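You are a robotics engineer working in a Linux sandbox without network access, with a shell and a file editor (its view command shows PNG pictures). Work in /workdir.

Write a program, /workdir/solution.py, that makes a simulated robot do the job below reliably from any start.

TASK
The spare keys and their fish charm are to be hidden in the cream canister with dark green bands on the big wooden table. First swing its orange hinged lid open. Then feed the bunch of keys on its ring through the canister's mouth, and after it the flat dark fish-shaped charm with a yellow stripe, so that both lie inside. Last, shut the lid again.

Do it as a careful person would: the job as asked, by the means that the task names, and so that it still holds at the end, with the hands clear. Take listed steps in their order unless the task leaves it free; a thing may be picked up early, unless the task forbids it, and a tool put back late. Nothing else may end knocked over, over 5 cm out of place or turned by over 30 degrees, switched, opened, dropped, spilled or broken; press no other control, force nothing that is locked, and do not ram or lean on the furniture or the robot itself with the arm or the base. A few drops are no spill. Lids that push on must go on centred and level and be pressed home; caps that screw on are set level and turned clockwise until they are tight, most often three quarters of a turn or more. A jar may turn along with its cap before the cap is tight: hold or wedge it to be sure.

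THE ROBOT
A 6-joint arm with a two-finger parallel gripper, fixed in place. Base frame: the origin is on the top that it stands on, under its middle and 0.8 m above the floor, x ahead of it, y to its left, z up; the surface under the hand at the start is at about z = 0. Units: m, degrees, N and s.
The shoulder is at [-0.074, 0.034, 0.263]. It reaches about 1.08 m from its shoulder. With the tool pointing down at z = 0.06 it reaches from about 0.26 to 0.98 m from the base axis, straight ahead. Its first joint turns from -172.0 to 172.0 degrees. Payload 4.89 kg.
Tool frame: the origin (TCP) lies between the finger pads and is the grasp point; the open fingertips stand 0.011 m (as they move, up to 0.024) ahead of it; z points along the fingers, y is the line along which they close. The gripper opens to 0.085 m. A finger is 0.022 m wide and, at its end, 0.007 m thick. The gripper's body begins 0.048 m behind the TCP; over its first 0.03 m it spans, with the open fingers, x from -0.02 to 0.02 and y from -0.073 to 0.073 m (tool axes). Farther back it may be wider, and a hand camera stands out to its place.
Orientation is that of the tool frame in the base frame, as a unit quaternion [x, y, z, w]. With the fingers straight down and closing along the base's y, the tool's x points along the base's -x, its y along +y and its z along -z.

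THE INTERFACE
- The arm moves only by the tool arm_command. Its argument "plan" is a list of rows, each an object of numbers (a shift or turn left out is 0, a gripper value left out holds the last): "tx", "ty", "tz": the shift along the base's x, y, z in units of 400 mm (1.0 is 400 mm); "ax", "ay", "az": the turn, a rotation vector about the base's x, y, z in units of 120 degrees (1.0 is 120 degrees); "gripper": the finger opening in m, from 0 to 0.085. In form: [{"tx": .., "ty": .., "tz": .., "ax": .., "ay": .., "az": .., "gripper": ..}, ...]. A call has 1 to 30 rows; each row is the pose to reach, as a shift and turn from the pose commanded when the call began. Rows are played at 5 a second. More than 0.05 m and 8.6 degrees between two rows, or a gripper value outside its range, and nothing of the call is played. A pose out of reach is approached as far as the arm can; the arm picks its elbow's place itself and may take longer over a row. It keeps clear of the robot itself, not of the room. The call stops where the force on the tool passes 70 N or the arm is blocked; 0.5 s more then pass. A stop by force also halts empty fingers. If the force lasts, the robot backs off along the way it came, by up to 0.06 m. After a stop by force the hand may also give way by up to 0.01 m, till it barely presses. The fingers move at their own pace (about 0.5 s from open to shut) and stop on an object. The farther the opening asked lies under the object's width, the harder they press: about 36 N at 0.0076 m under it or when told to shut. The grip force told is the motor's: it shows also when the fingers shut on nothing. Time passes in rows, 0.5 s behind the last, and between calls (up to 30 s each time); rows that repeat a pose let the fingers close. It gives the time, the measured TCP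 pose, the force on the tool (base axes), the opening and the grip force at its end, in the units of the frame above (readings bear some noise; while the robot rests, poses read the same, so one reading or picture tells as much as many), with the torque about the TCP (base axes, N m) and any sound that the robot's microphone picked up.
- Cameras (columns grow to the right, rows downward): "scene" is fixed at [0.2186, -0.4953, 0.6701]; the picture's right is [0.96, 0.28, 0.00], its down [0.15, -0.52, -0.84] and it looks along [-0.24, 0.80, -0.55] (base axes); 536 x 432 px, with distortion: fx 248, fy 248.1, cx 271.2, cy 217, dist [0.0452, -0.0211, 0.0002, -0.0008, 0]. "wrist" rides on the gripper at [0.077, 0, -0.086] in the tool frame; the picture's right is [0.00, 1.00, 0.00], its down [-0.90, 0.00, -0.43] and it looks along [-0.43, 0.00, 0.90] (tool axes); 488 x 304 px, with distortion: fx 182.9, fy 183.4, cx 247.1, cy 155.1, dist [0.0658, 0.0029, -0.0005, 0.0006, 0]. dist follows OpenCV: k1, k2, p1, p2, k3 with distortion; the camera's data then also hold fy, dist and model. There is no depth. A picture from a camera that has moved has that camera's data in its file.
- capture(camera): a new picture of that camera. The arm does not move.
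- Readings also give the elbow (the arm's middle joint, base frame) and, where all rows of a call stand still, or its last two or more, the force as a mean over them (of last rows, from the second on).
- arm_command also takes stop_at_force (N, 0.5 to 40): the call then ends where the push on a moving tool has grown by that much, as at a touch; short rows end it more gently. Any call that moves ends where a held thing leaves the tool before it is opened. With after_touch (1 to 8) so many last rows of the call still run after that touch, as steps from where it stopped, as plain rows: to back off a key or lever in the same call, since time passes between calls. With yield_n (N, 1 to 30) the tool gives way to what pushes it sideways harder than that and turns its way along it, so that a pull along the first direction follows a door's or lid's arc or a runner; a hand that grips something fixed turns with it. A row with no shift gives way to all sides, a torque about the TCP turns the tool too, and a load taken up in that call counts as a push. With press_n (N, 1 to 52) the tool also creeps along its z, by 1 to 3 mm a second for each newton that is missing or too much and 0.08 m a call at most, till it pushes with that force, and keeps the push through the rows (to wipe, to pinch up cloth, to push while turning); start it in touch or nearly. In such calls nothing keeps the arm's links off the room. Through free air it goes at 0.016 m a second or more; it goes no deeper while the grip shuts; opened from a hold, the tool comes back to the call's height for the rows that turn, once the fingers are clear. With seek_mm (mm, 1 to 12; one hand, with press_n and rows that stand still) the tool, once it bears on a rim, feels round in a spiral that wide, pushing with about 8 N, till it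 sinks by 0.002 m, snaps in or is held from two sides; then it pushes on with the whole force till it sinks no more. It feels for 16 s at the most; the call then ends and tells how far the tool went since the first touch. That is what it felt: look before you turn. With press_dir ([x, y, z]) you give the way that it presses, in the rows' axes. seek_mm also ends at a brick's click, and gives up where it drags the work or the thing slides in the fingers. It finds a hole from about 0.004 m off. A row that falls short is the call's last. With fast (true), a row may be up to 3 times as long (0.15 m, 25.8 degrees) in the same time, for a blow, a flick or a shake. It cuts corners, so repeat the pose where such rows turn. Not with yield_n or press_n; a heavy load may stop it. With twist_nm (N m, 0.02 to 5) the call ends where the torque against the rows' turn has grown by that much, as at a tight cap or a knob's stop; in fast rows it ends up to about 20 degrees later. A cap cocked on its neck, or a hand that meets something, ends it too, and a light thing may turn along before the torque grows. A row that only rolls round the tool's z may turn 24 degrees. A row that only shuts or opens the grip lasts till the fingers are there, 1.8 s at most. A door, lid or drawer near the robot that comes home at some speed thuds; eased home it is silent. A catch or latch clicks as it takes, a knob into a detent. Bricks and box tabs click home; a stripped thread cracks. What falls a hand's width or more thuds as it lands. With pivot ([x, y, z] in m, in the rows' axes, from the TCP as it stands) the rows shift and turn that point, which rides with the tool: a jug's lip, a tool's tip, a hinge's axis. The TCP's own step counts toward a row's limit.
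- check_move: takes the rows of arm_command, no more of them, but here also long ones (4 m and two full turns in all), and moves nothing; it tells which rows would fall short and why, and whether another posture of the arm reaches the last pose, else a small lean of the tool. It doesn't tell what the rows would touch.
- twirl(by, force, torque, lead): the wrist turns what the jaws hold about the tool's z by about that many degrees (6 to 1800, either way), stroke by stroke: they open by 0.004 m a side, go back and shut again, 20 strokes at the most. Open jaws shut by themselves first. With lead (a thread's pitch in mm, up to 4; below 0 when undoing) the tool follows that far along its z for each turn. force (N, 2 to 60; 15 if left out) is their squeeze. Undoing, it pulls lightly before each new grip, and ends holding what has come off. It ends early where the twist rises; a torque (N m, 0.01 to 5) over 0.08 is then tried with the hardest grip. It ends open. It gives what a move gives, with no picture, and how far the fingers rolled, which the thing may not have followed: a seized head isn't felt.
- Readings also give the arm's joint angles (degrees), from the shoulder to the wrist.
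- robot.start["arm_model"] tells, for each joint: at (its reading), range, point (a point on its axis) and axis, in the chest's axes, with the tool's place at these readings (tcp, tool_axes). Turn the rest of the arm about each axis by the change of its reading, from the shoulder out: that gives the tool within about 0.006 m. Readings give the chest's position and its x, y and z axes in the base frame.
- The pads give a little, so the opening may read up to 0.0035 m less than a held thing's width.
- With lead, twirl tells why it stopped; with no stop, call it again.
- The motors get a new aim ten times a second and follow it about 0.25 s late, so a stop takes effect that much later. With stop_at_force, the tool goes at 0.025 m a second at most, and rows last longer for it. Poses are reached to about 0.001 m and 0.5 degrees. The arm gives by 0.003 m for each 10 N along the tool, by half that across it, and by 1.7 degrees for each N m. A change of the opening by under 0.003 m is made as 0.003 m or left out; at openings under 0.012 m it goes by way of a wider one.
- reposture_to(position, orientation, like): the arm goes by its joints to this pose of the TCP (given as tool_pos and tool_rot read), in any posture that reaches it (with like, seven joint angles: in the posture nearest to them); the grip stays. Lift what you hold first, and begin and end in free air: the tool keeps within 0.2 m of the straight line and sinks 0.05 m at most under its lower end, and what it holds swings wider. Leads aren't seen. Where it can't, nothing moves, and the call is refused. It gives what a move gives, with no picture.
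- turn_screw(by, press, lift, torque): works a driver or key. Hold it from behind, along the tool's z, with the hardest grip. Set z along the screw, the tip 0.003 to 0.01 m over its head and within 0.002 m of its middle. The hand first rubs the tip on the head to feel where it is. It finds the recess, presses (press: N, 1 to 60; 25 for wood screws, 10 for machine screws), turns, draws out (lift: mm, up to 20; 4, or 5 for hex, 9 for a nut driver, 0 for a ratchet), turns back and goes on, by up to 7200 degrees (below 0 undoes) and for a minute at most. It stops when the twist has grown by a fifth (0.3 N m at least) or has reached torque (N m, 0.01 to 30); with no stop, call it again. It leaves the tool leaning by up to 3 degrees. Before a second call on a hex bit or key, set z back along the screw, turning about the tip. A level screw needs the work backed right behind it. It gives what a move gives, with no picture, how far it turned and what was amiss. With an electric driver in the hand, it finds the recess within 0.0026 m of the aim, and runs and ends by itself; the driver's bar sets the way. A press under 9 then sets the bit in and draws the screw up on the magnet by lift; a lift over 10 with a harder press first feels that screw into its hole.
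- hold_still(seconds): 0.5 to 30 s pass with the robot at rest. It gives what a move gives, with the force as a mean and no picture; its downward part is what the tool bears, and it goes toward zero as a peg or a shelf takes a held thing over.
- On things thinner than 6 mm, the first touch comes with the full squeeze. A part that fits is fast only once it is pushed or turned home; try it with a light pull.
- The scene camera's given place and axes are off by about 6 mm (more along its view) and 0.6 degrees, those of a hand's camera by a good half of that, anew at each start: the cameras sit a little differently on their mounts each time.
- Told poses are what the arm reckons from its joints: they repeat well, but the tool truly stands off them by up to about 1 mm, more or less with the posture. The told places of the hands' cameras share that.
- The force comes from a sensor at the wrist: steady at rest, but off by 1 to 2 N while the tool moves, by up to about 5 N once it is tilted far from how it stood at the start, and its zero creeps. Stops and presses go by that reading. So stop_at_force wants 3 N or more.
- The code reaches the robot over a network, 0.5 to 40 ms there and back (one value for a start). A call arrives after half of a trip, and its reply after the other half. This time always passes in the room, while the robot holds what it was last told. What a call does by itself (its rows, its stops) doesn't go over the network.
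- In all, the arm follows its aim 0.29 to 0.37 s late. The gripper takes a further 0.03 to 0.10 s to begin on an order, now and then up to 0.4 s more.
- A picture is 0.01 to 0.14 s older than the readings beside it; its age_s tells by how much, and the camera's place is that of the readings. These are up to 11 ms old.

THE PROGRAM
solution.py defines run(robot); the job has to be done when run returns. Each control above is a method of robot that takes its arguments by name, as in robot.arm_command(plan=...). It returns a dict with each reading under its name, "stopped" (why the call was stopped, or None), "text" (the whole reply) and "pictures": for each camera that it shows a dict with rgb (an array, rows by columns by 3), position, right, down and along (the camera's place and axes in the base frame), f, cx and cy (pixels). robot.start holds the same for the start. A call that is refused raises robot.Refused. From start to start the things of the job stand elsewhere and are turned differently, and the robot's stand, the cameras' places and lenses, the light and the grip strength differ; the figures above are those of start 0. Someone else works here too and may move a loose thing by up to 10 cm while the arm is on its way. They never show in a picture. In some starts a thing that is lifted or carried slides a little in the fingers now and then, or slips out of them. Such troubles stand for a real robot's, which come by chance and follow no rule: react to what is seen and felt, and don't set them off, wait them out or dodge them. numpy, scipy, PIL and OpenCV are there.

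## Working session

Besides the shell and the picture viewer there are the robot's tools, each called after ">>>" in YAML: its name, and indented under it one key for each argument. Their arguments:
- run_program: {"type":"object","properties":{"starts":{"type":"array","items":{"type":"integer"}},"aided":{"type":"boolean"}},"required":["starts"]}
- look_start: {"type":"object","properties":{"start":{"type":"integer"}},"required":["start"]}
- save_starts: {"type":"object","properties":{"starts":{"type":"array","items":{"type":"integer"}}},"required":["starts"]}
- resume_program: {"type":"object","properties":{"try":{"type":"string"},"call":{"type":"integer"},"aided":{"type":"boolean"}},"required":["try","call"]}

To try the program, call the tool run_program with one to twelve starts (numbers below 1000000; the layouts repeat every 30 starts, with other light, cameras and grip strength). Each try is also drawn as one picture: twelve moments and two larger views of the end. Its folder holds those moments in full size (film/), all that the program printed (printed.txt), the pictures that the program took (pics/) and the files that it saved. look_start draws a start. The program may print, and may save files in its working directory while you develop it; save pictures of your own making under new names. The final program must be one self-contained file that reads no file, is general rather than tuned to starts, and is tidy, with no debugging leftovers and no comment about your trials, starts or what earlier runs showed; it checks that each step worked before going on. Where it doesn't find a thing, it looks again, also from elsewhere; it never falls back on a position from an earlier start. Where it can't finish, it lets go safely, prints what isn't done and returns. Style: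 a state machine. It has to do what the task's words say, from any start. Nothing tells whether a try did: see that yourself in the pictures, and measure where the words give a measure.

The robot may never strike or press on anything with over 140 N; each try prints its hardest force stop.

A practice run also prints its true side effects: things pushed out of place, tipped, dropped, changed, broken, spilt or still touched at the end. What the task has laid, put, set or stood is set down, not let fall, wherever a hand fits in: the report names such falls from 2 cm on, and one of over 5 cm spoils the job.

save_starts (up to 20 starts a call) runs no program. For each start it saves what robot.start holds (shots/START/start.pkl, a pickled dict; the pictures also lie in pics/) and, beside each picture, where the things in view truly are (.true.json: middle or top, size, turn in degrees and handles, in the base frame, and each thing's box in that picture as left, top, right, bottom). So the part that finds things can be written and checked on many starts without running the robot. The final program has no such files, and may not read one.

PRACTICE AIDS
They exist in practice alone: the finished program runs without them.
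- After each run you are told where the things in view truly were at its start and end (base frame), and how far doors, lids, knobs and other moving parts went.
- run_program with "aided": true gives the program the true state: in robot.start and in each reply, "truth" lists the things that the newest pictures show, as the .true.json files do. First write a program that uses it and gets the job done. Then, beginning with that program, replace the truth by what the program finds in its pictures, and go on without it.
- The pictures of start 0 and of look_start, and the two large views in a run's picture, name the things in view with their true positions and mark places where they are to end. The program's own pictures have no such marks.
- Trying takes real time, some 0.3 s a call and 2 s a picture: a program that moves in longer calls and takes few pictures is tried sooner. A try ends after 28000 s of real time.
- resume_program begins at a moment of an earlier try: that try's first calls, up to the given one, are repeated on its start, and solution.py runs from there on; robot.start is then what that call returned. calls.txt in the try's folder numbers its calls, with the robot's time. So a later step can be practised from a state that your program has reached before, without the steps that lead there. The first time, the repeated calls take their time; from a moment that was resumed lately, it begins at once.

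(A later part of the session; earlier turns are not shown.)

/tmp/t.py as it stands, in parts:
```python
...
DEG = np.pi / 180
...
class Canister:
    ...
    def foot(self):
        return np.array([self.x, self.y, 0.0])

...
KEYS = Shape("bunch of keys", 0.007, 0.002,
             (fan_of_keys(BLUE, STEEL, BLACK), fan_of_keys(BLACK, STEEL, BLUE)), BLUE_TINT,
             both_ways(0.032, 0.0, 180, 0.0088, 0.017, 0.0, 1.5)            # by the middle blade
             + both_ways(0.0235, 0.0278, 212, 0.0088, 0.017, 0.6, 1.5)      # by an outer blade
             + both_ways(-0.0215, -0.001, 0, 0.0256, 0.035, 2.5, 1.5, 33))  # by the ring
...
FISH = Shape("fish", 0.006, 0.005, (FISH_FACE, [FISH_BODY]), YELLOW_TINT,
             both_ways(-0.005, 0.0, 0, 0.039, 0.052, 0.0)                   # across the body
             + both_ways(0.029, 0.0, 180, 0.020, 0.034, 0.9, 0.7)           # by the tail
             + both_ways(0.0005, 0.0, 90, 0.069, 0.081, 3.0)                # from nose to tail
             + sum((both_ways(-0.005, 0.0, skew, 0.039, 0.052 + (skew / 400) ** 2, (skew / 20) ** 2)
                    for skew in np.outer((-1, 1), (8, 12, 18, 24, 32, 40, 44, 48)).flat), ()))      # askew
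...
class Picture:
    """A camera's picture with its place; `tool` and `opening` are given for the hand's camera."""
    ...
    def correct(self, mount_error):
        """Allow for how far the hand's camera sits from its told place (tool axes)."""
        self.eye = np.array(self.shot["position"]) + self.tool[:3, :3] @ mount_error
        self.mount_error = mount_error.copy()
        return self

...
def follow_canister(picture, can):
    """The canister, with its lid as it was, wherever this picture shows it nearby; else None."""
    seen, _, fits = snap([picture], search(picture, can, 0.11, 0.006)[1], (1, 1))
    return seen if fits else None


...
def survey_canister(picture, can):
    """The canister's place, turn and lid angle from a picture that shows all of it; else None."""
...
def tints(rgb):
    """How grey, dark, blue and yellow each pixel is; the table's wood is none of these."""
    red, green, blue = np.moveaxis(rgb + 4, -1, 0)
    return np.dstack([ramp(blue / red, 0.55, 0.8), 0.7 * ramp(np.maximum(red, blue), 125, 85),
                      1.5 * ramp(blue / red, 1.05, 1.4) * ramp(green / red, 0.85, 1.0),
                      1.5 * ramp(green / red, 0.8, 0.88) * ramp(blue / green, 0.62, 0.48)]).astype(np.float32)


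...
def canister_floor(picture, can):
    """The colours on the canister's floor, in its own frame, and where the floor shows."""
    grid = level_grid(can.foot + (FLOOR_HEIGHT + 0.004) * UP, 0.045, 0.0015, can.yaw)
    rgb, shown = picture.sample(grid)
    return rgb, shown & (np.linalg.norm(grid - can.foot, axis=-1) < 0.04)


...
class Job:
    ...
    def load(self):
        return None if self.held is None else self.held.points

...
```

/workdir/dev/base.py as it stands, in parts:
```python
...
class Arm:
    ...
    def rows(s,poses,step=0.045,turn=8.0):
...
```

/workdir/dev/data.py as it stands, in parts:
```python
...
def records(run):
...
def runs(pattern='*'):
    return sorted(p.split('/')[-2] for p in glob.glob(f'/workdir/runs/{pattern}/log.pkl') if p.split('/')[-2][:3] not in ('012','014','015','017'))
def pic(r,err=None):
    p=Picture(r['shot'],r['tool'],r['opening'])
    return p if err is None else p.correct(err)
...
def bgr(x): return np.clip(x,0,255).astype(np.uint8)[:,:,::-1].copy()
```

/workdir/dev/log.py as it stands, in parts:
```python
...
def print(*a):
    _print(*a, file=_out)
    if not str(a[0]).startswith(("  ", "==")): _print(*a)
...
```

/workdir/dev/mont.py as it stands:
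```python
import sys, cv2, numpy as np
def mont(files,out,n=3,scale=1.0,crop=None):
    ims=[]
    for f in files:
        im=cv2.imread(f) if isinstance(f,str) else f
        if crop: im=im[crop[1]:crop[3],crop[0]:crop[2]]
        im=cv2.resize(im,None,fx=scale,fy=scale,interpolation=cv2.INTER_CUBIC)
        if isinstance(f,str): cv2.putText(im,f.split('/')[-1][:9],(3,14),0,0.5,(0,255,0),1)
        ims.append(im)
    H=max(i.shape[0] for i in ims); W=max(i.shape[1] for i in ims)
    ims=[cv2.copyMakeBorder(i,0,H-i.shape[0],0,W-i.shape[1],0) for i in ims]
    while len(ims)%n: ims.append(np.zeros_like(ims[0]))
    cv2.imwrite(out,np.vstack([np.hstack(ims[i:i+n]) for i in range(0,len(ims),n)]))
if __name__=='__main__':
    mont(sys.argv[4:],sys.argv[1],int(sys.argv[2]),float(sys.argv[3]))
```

View /workdir/pics/z.png

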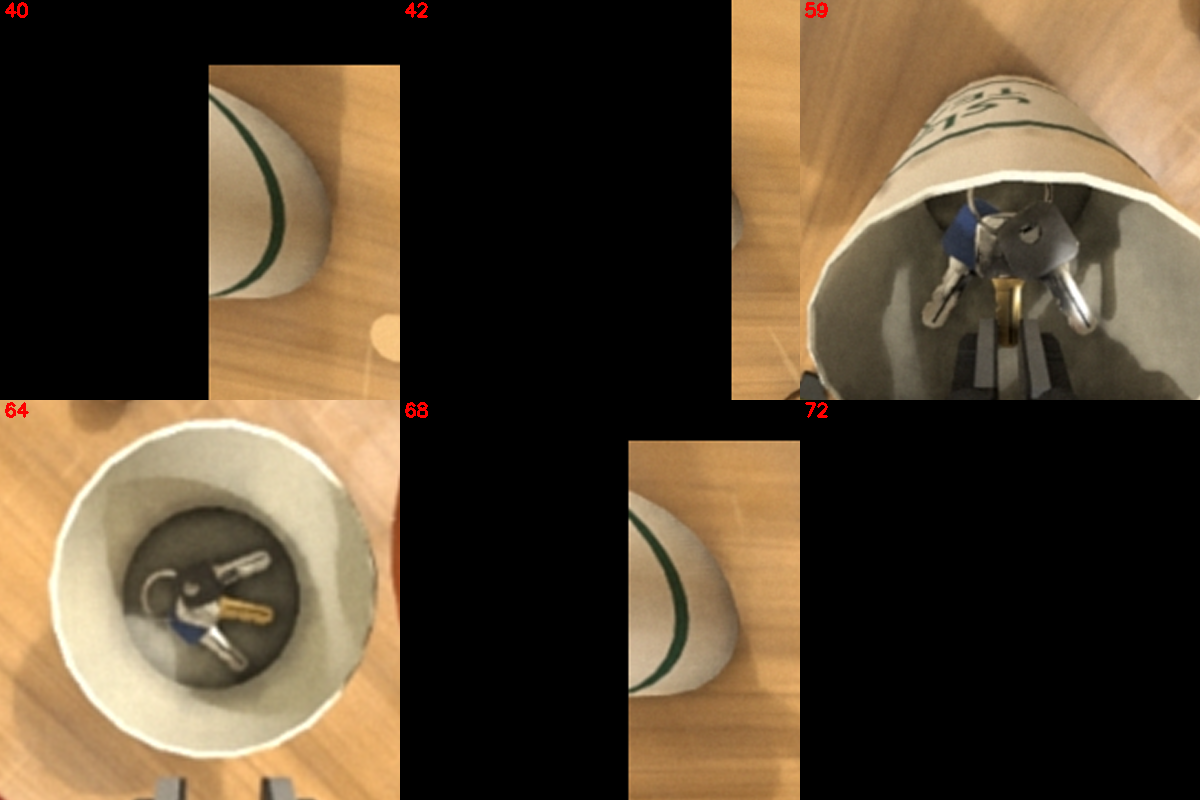

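```bash
cd /workdir; python3 - <<'E'
import cv2,json,numpy as np
ims=[]
for n in (64,83,86,92,95,99):
    f=f'runs/039_start344/pics/{n:03d}_wrist.png'; j=json.load(open(f[:-3]+'json')); im=cv2.imread(f); print(n,j['position'])
    P=np.array([0.494,0.477,0.03]);A=np.array([j['right'],j['down'],j['along']]); q=A@(P-np.array(j['position']))
    c=np.array([j['cx']+j['f']*q[0]/q[2],j['cy']+j['f']*q[1]/q[2]]); r=j['f']*0.1/q[2]; s=400/(2*r)
    o=cv2.warpAffine(im,np.float32([[s,0,200-s*c[0]],[0,s,200-s*c[1]]]),(400,400),flags=cv2.INTER_CUBIC); cv2.putText(o,str(n),(4,16),0,0.6,(0,0,255),2); ims.append(o)
cv2.imwrite('pics/z.png',np.vstack([np.hstack(ims[:3]),np.hstack(ims[3:])]))
E
python3 dev/inside.py 039; ls dev/*inside* dev/verify.py; cat dev/verify.py; cat dev/base.py | head -60
```

```text
64 [0.4965, 0.4803, 0.3004]
83 [0.4827, 0.4099, 0.2728]
86 [0.4825, 0.4091, 0.2052]
92 [0.4968, 0.4799, 0.3007]
95 [0.4957, 0.4798, 0.32]
99 [0.362, 0.3323, 0.3198]
dev/inside.py
dev/verify.py
import sys; sys.path.insert(0,'/workdir/dev')
from data import *
for run in [r for a in sys.argv[1:] for r in runs(a+'*')]:
    R=records(run); ins=[r for r in R if r['state']=='check_inside']
    if not ins: print(run,'NO INSIDE'); continue
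    T=ins[-1]['T']; c=true_can(ins[-1]); s=run
    for n in NAMES.values():
        s+='  %s r%.3f z%.3f'%(n[:4],np.hypot(T[n]['centre'][0]-c.x,T[n]['centre'][1]-c.y),T[n]['centre'][2]) if n in T else '  %s ?'%n
    print(s,'lid',R[-1]['T'].get('tea canister lid',{}).get('now'),R[-1]['state'])
import numpy as np, cv2, pickle, math
from scipy.spatial.transform import Rotation as Rot, Slerp

def unit(v):
    v=np.asarray(v,float); return v/np.linalg.norm(v)
def frame(z, x):
    z=unit(z); x=np.asarray(x,float); x=unit(x-z*(x@z)); return np.column_stack([x,np.cross(z,x),z])
class Arm:
    def __init__(s, robot):
        s.r=robot; s.take(robot.start, True); s.truth={}
        s.note(robot.start)
    def note(s,rep):
        for t in rep.get('truth',[]) or []: s.truth[t['name']]=t
    def take(s,rep,sync):
        s.last=rep
        s.p=np.array(rep['tool_pos']); s.R=Rot.from_quat(rep['tool_rot']).as_matrix()
        if sync: s.cp=s.p.copy(); s.cR=s.R.copy()
    def rows(s,poses,step=0.045,turn=8.0):
        out=[]; p0,R0=s.cp,s.cR
        for p,R in poses:
            rv=Rot.from_matrix(R@R0.T).as_rotvec()
            n=max(1,int(np.ceil(max(np.linalg.norm(p-p0)/step,np.degrees(np.linalg.norm(rv))/turn))))
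            for i in range(1,n+1):
                out.append((p0+(p-p0)*i/n,Rot.from_rotvec(rv*i/n).as_matrix()@R0))
            p0,R0=p,R
        return out
    def plan(s,rows,grip=None):
        pl=[]
        for p,R in rows:
            d=(p-s.cp)/0.4; a=np.degrees(Rot.from_matrix(R@s.cR.T).as_rotvec())/120
            row=dict(tx=d[0],ty=d[1],tz=d[2],ax=a[0],ay=a[1],az=a[2])
            if grip is not None: row['gripper']=grip
            pl.append({k:float(v) for k,v in row.items()})
        return pl
    def go(s,poses,grip=None,step=0.045,turn=8.0,hold=0,**kw):
        rows=s.rows([(np.asarray(p,float),R) for p,R in poses],step,turn)
        rows+= [rows[-1]]*hold
        for i in range(0,len(rows),30):
            ch=rows[i:i+30]
            rep=s.r.arm_command(plan=s.plan(ch,grip),**kw)
            s.note(rep)
            s.take(rep,bool(rep['stopped']))
            if rep['stopped']: 
                print('STOP',rep['stopped'][:60]); break
            s.cp,s.cR=ch[-1]
            if np.linalg.norm(s.cp-s.p)>0.008: print('SHORT',rep['text'][:300]); s.take(rep,True); break
        return rep
    def cap(s,c='wrist'):
        rep=s.r.capture(camera=c); s.note(rep); return rep['pictures'][c]
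CAM=np.array([0.077,0,-0.086]); CAMZ=unit([-0.43,0,0.903])
def look_pose(target,dist,heading,pitch):
    """camera looks along heading (rad) pitched down by pitch (deg) at target"""
    h=np.array([np.cos(heading),np.sin(heading),0]); pr=np.radians(pitch)
    al=h*np.cos(pr)+np.array([0,0,-np.sin(pr)])
    right=np.cross(al,[0,0,1]) if pitch<89 else np.cross(h,[0,0,1]); right=np.cross(h,[0,0,1])
    down=np.cross(al,right)
    C=np.column_stack([right,down,al])
    Ct=np.column_stack([[0,1,0],np.cross(CAMZ,[0,1,0]),CAMZ])
    R=C@Ct.T
    return np.asarray(target)-al*dist-R@CAM,R
```

View /workdir/pics/z.png

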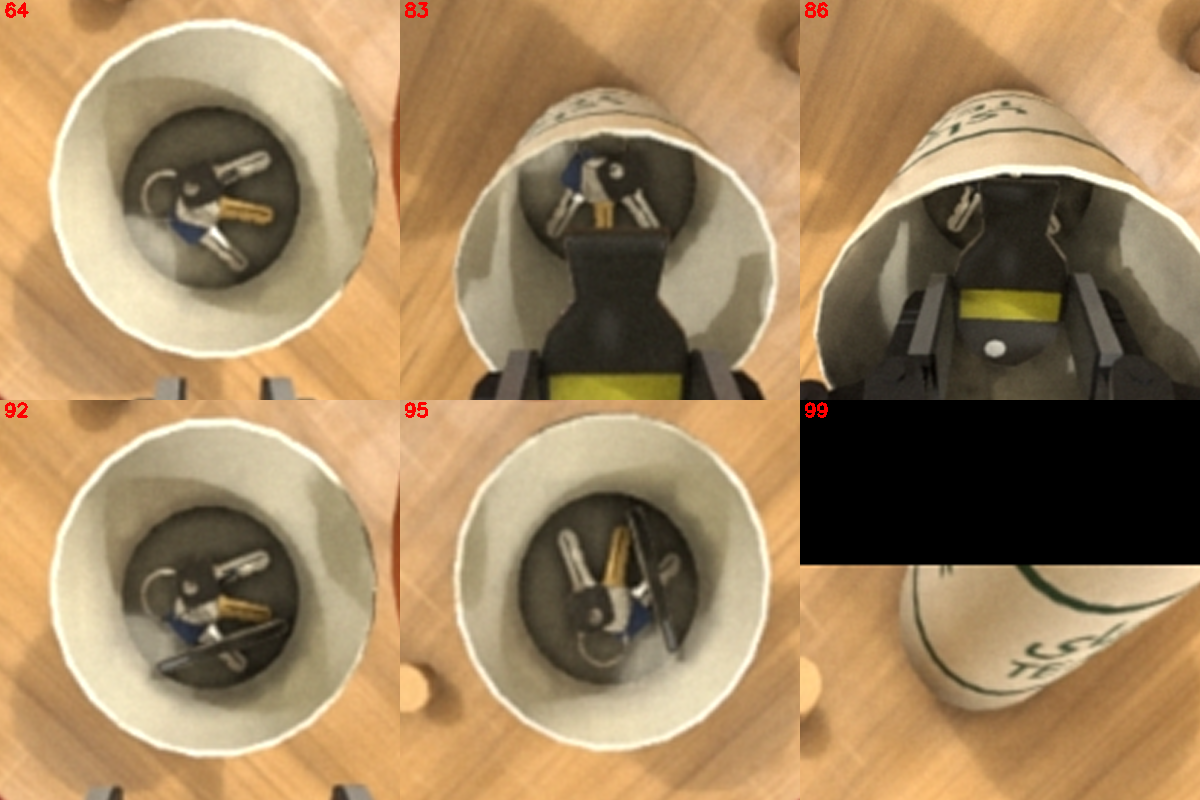

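View /workdir/pics/inside.png

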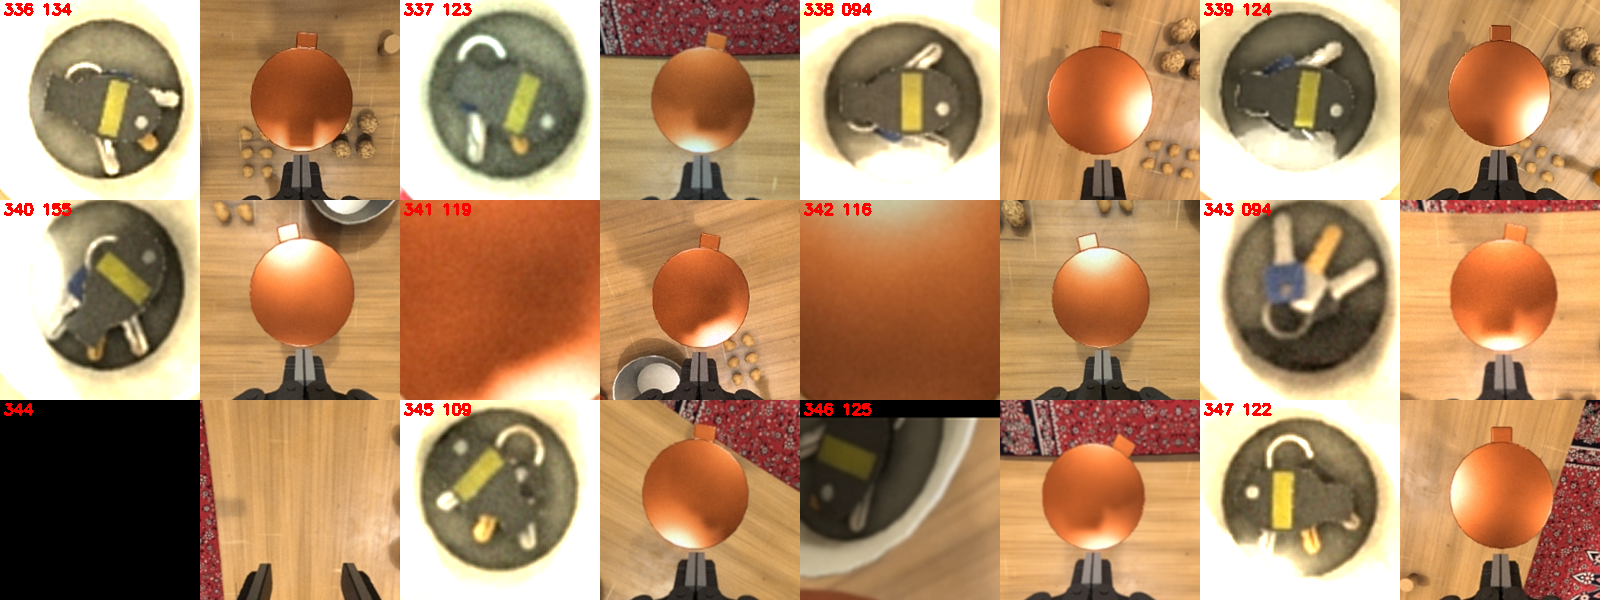

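```bash
cd /workdir; cat dev/data.py; cat dev/log.py; ls runs | cut -c1-3 | uniq -c | tr '\n' ' '; cat runs/039_start344/pics/092_wrist.json
```

```text
import sys,glob,pickle,os,numpy as np,cv2
sys.path[:0]=['/tmp','/workdir/dev']
import t
from t import *
from mont import mont
np.set_printoptions(precision=4,suppress=True,linewidth=200)
NAMES={'bunch of keys':'bunch of keys','fish':'fish magnet'}
def records(run):
    out=[]
    with open(f'/workdir/runs/{run}/log.pkl','rb') as f:
        while True:
            try: r=pickle.load(f)
            except EOFError: break
            r['run']=run; r['T']={}
            for x in r['truth'] or []: r['T'].setdefault(x['name'],x)
            out.append(r)
    return out
def runs(pattern='*'):
    return sorted(p.split('/')[-2] for p in glob.glob(f'/workdir/runs/{pattern}/log.pkl') if p.split('/')[-2][:3] not in ('012','014','015','017'))
def pic(r,err=None):
    p=Picture(r['shot'],r['tool'],r['opening'])
    return p if err is None else p.correct(err)
def true_can(r):
    T=r['known']
    if 'tea canister lid' not in T: return None
    l=T['tea canister lid']; ax=np.array(l['axis']); u=unit(np.array([-ax[1],ax[0]]))
    if 'tea canister' in T and ('tea canister' in r['T'] or 'tea canister lid' not in r['T']):
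        c=T['tea canister']['centre']; yaw=np.radians(T['tea canister']['yaw']-90)
    else: c=np.array(l['pivot'][:2])+0.054*u; yaw=np.arctan2(u[1],u[0])
    return Canister(float(c[0]),float(c[1]),float(yaw),float(np.radians(max(l['now'],0))))
def bgr(x): return np.clip(x,0,255).astype(np.uint8)[:,:,::-1].copy()


# ================= DEV: logging
import pickle, time as _time
np.set_printoptions(precision=4, suppress=True, linewidth=200)
_out = open("log.txt", "w", buffering=1)
_print = print
def print(*a):
    _print(*a, file=_out)
    if not str(a[0]).startswith(("  ", "==")): _print(*a)
_LOG = {"pics": [], "state": None, "truth": {}, "n": 0}
def _truth_of(reply):
    T = {}
    for t in reply.get("truth") or []:
        T.setdefault(t["name"], t)
    return T
_photo = Arm.photograph
def _photograph(self):
    reply = self.robot.capture(camera="wrist"); _LOG["n"] += 1
    p = Picture(reply["pictures"]["wrist"], self.pose, self.opening)
    p.truth = _truth_of(reply); _LOG["truth"].update(p.truth)
    _LOG["pics"].append(dict(n=_LOG["n"], shot={k: (np.array(v) if k == "rgb" else v) for k, v in p.shot.items()}, target=_LOG.get("target"), held=_LOG.get("held"), can=_LOG["job"].can and tuple(map(float, (_LOG["job"].can.x, _LOG["job"].can.y, _LOG["job"].can.yaw, _LOG["job"].can.angle))), mount=_LOG["job"].mount_error, state=_LOG["state"], tool=self.pose, opening=self.opening, truth=reply.get("truth"), known=dict(_LOG["truth"])))
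    with open("log.pkl", "ab") as f: pickle.dump(_LOG["pics"].pop(), f)
    print("   pic", _LOG["n"], "eye", p.eye, " ".join("%s %s %s/%s" % (k[-4:], t["centre"], t.get("yaw", t.get("now")), t.get("tilt")) for k, t in sorted(p.truth.items()) if k in ("tea canister", "tea canister lid", "bunch of keys", "fish magnet")))
    return p
Arm.photograph = _photograph
_cmd = Arm.command
_note = Arm.note
def _note2(self, reply):
    _LOG["reply"] = reply; return _note(self, reply)
Arm.note = _note2
def _command(self, rows, fingers, **options):
    before = self.aim
    _cmd(self, rows, fingers, **options); reply = _LOG["reply"]; _LOG["n"] += 1
    aim = rows[-1][:3, 3]
    snd = [l for l in reply["text"].split("\n") if "sound" in l or "heard" in l]
    print("   %3d t%.1f rows %d" % (_LOG["n"], reply["t"], len(rows)), options or "", "p", self.pose[:3, 3], "err", np.round(1000 * (self.pose[:3, 3] - aim), 1), "F", reply["contact_force"], "op", reply["opening"], (reply["stopped"] or "")[:50], snd or "")
    if not reply["stopped"] and np.linalg.norm(self.pose[:3, 3] - aim) > 0.004: print("   SHORT", reply["text"][:330].replace("\n", " "), reply["joint angles"])
    for k, t in _truth_of(reply).items():
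        if k in ("tea canister", "bunch of keys", "fish magnet"):
            old = _LOG.setdefault("live", {}).get(k); _LOG["live"][k] = t
            if old and t["foot_top_z"][0] < 0.002 and old["foot_top_z"][0] < 0.002 and np.linalg.norm(np.subtract(t["centre"], old["centre"])) > 0.004:
                print("MOVED call", _LOG["n"], "t %.0f" % reply["t"], _LOG["state"], k, old["centre"][:2], old["yaw"], "->", t["centre"][:2], t["yaw"], "tool", before[:3, 3].round(2), self.pose[:3, 3].round(2))
    return reply["stopped"]
Arm.command = _command
def _wrap(name):
    f = getattr(Job, name)
    def g(self):
        _LOG["job"] = self; _LOG["state"] = name; _LOG["target"] = self.target.name if self.target else None; _LOG["held"] = self.held.thing.shape.name if self.held else None
        print("==", name, self.target.name if self.target else "", self.can and "can %.4f %.4f yaw %.1f lid %.1f" % (self.can.x, self.can.y, self.can.yaw / DEG, self.can.angle / DEG), "cpu %.1f" % _time.process_time())
        return f(self)
    setattr(Job, name, g)
for _s in State:
    if hasattr(Job, _s.name.lower()): _wrap(_s.name.lower())
_init = Job.__init__
def _init2(self, robot):
    _init(self, robot)
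    for p in self.start_pictures: p.truth = _truth_of(robot.start)
    _LOG["truth"].update(_truth_of(robot.start))
Job.__init__ = _init2

def _spy(name, show):
    f = globals()[name]
    def g(*a, **k):
        r = f(*a, **k); print("     ", name, show(r)); return r
    globals()[name] = g
_c = lambda c: c and "%.4f %.4f yaw %.1f lid %.1f" % (c.x, c.y, c.yaw / DEG, c.angle / DEG)
for _n in ("spot_canister", "follow_canister", "survey_canister"): _spy(_n, _c)
_spy("measure_shut_canister", lambda r: r and (_c(r[0]), r[1] * 1000))
_spy("find", lambda t: t and "%s %.4f %.4f yaw %.1f face %d" % (t.shape.name, t.x, t.y, t.yaw / DEG, t.face))
_spy("mark_shift", lambda r: None if r is None else np.round(1000 * r, 1))
_pinch = Job.pinch
def _pinch2(self, thing, grasp):
    print("      grasp", grasp.grip.x, grasp.grip.y, round(grasp.grip.yaw / DEG), "tilt", round(grasp.tilt / DEG), "cost %.2f" % grasp.cost); _pinch(self, thing, grasp)
Job.pinch = _pinch2
      1 002       1 004       1 005       1 006       1 007       1 008       1 009       1 010       1 011       1 012       1 013       1 014       1 015       6 016       1 017      12 018       3 019       3 020       6 021       8 022      12 023       3 024       6 025      12 026       2 027       2 028      12 029       8 030      12 031      12 032       4 033       4 034      12 035      12 036      12 037       4 038      12 039 {"position": [0.4968, 0.4799, 0.3007], "right": [-0.0018, 1.0, 0.0056], "down": [0.9801, 0.0006, 0.1989], "along": [0.1989, 0.0059, -0.9799], "f": 182.9, "cx": 247.1, "cy": 155.1, "fy": 183.4, "dist": [0.0658, 0.0029, -0.0005, 0.0006, 0], "model": "radial", "age_s": 0.024}
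```

```bash
cd /workdir; cat > dev/exp_arr.py <<'E'
import sys; sys.path.insert(0,'/workdir/dev')
from data import *
from multiprocessing import Pool
def inside(r,c,name):
    T=r['known'].get(name)
    return T is not None and np.hypot(T['centre'][0]-c.x,T['centre'][1]-c.y)<0.045 and T['centre'][2]<0.06
def one(run):
    out=[]
    try: R=records(run)
    except Exception as e: return out
    for r in R:
        if r['state'] not in('check_inside','check_canister') or r.get('can') is None: continue
        c=Canister(*r['can'])
        if c.angle<90*DEG or r.get('held'): continue
        p=pic(r,r['mount'])
        if np.linalg.norm(p.eye[:2]-c.foot[:2])>0.07: continue
        s=follow_canister(p,c)
        if s is None: continue
        out.append(dict(run=run,n=r['n'],state=r['state'],shot=r['shot'],tool=r['tool'],opening=r['opening'],mount=r['mount'],can=(s.x,s.y,s.yaw,s.angle),
            keys=inside(r,s,'bunch of keys'),fish=inside(r,s,'fish magnet'),ft=r['known'].get('fish magnet')))
    return out
if __name__=='__main__':
    with Pool(4) as P: D=sum(P.map(one,runs()),[])
    pickle.dump(D,open('/workdir/dev/arr.pkl','wb')); print(len(D),Counter((d['state'],d['keys'],d['fish']) for d in D))
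E
nproc; time python3 dev/exp_arr.py
```

```text
2
311 Counter({('check_canister', np.False_, np.False_): 119, ('check_inside', True, np.False_): 96, ('check_inside', True, True): 95, ('check_canister', True, np.False_): 1})
real	0m16.503s
user	0m25.795s
sys	0m4.535s
```

```bash
cd /workdir; cat > dev/exp_arr2.py <<'E'
import sys; sys.path.insert(0,'/workdir/dev')
from data import *
import json
D=pickle.load(open('/workdir/dev/arr.pkl','rb'))
def floor(d): return canister_floor(Picture(d['shot'],d['tool'],d['opening']).correct(d['mount']),Canister(*d['can']))
def details(rgb, shown):
    level = np.log(rgb[..., 1] + 10)
    return (cv2.GaussianBlur(level, (0, 0), 1) - cv2.GaussianBlur(level, (0, 0), 3)) * shown
def stats(shape,fl,before):
    rgb,shown=fl
    mark = (tints(rgb * 150 / np.percentile(rgb, 90))[..., shape.mark] * shown).sum()
    now=details(*fl); b=np.zeros_like(now) if before is None else details(*before)
    return mark,np.sqrt(cv2.matchTemplate(np.pad(b, 3), now, cv2.TM_SQDIFF).min() / shown.sum())
def load(run,n,can):
    f=f'/workdir/runs/{run}/pics/{n:03d}_wrist.png'; j=json.load(open(f[:-3]+'json')); j['rgb']=cv2.imread(f)[:,:,::-1]
    p=Picture(j); p.tool=np.eye(4); s=survey_canister(p,can) or can
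    return canister_floor(p,s),p,s
if __name__=='__main__':
    ims=[];rows=[]
    for run in sorted({d['run'] for d in D}):
        last=None
        for d in [d for d in D if d['run']==run]:
            fl=floor(d)
            if d['state']=='check_canister' and not d['keys']: rows.append(('empty',run,*stats(KEYS,fl,None),0,0)); continue
            if d['keys'] and not d['fish'] and last is None: rows.append(('keys',run,*stats(KEYS,fl,None),0,0)); last=fl; ld=d
            elif d['keys'] and not d['fish']: rows.append(('same',run,*stats(FISH,fl,last),0,0))
            elif d['fish'] and last is not None:
                rows.append(('fish',run,*stats(FISH,fl,last),d['ft']['centre'][2],np.degrees(Rotation.from_matrix(d['tool'][:3,:3].T@ld['tool'][:3,:3]).magnitude())))
                if rows[-1][2]<50: ims+=[cv2.resize(bgr(x[0]*2),(183,183)) for x in (last,fl)]; print(rows[-1],d['ft'].get('tilt'))
    for k in ('empty','keys','same','fish'):
        A=np.array([r[2:] for r in rows if r[0]==k],float); print(k,len(A),'\n',np.percentile(A,[0,2,10,50,90,98,100],axis=0).T)
    c=Canister(0.494,0.477,np.radians(8-90),np.radians(107))
    a,b,e=[load('039_start344',n,c)[0] for n in (64,92,95)]
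    print(stats(FISH,b,a),stats(FISH,e,a),stats(FISH,e,b))
    ims+=[cv2.resize(bgr(x[0]*2),(183,183)) for x in (a,b,e)]
    mont(ims,'/workdir/pics/z.png',8)
E
python3 dev/exp_arr2.py
```

```text
('fish', '023_start37', np.float32(7.774728), np.float64(0.2080766425857286), 0.007, np.float64(30.023310320303484)) 180
('fish', '023_start53', np.float32(24.853159), np.float64(0.26254035096733996), 0.039, np.float64(45.8563021073948)) 88
('fish', '023_start57', np.float32(9.405258), np.float64(0.24054875615065632), 0.02, np.float64(150.18351306787957)) 134
('fish', '029_start77', np.float32(9.485469), np.float64(0.2111106606415746), 0.007, np.float64(30.829504313801948)) 0
('fish', '029_start82', np.float32(11.546247), np.float64(0.16557716356288832), 0.021, np.float64(90.4229811383921)) 138
('fish', '029_start85', np.float32(12.171904), np.float64(0.18418331299909704), 0.007, np.float64(14.876411417755563)) 180
('fish', '031_start94', np.float32(1.3344587), np.float64(0.16091926480550187), 0.008, np.float64(0.5242966783235352)) 176
('fish', '031_start98', np.float32(4.447017), np.float64(0.21299910708953443), 0.007, np.float64(0.4798125772358628)) 180
('fish', '037_start316', np.float32(0.0), np.float64(0.09265890855410165), 0.011, np.float64(0.359886787445438)) 174
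('fish', '037_start318', np.float32(37.087383), np.float64(0.24993801815784863), 0.009, np.float64(0.2561431127348508)) 175
('fish', '038_start25', np.float32(49.630177), np.float64(0.24330121941737753), 0.036, np.float64(14.784288110107347)) 124
empty 119 
 [[0.     0.     0.     0.     0.     0.     0.    ]
 [0.016  0.0168 0.0175 0.0204 0.0241 0.0254 0.0309]
 [0.     0.     0.     0.     0.     0.     0.    ]
 [0.     0.     0.     0.     0.     0.     0.    ]]
keys 97 
 [[ 0.5769  4.0542  8.2981 18.605  39.9735 52.7334 98.563 ]
 [ 0.1176  0.1254  0.1357  0.148   0.1586  0.1643  0.1698]
 [ 0.      0.      0.      0.      0.      0.      0.    ]
 [ 0.      0.      0.      0.      0.      0.      0.    ]]Traceback (most recent call last):
  File "/workdir/dev/exp_arr2.py", line 31, in <module>
    A=np.array([r[2:] for r in rows if r[0]==k],float); print(k,len(A),'\n',np.percentile(A,[0,2,10,50,90,98,100],axis=0).T)
                                                                            ~~~~~~~~~~~~~^^^^^^^^^^^^^^^^^^^^^^^^^^^^^^^^
    return _quantile_unchecked(
        a, q, axis, out, overwrite_input, method, keepdims, weights)
    return _ureduce(a,
                    func=_quantile_ureduce_func,
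    ...<5 lines>...
                    overwrite_input=overwrite_input,
                    method=method)
    r = func(a, **kwargs)
    result = _quantile(arr,
                       quantiles=q,
    ...<2 lines>...
                       out=out,
                       weights=wgt)
    slices_having_nans = np.isnan(arr[-1, ...])
                                  ~~~^^^^^^^^^
IndexError: index -1 is out of bounds for axis 0 with size 0
```

View /workdir/pics/z.png

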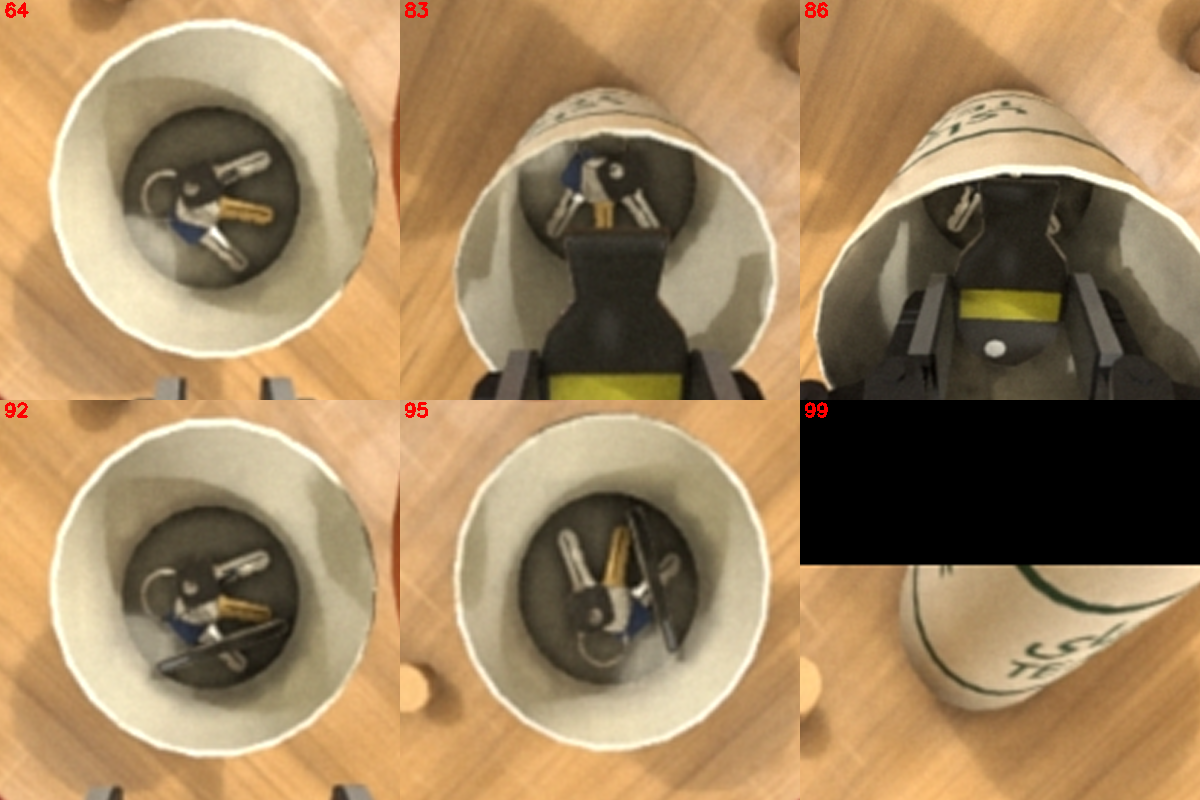

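```bash
cd /workdir; sed -i "s/for k in ('empty','keys','same','fish'):/for k in ('empty','keys','fish'):/" dev/exp_arr2.py; python3 - <<'E'
s=open('/workdir/dev/exp_arr2.py').read()
s=s.replace("    mont(ims","    ims+=[ims[0]*0]\n    c=Canister(0.435,0.434,np.radians(35-90),np.radians(105))\n    import glob\n    F=[int(f[-13:-10]) for f in sorted(glob.glob('/workdir/runs/039_start343/pics/*wrist.png')) if abs(json.load(open(f[:-3]+'json'))['position'][2]-0.3)<0.005]; print(F)\n    fl=[load('039_start343',n,c)[0] for n in F[-2:]]; print(stats(FISH,fl[1],fl[0])); ims+=[cv2.resize(bgr(x[0]*2),(183,183)) for x in fl]\n    mont(ims")
open('/workdir/dev/exp_arr2.py','w').write(s)
E
python3 dev/exp_arr2.py | tail -22
```

```text
('fish', '031_start98', np.float32(4.447017), np.float64(0.21299910708953443), 0.007, np.float64(0.4798125772358628)) 180
('fish', '037_start316', np.float32(0.0), np.float64(0.09265890855410165), 0.011, np.float64(0.359886787445438)) 174
('fish', '037_start318', np.float32(37.087383), np.float64(0.24993801815784863), 0.009, np.float64(0.2561431127348508)) 175
('fish', '038_start25', np.float32(49.630177), np.float64(0.24330121941737753), 0.036, np.float64(14.784288110107347)) 124
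empty 119 
 [[0.     0.     0.     0.     0.     0.     0.    ]
 [0.016  0.0168 0.0175 0.0204 0.0241 0.0254 0.0309]
 [0.     0.     0.     0.     0.     0.     0.    ]
 [0.     0.     0.     0.     0.     0.     0.    ]]
keys 97 
 [[ 0.5769  4.0542  8.2981 18.605  39.9735 52.7334 98.563 ]
 [ 0.1176  0.1254  0.1357  0.148   0.1586  0.1643  0.1698]
 [ 0.      0.      0.      0.      0.      0.      0.    ]
 [ 0.      0.      0.      0.      0.      0.      0.    ]]
fish 95 
 [[  0.       4.0735  42.1045 263.1572 316.0855 336.6442 342.4279]
 [  0.0927   0.1127   0.1308   0.1501   0.1828   0.2441   0.2625]
 [  0.007    0.007    0.013    0.014    0.0206   0.0298   0.039 ]
 [  0.1144   0.1565   0.2546   0.5911 114.954  167.1541 179.9619]]
(np.float32(4.276107), np.float64(0.07162086790672746)) (np.float32(5.3189316), np.float64(0.08256382842063197)) (np.float32(5.3189316), np.float64(0.06799677300338108))
[14, 66, 94]
(np.float32(4.2703757), np.float64(0.17683688544669401))
```

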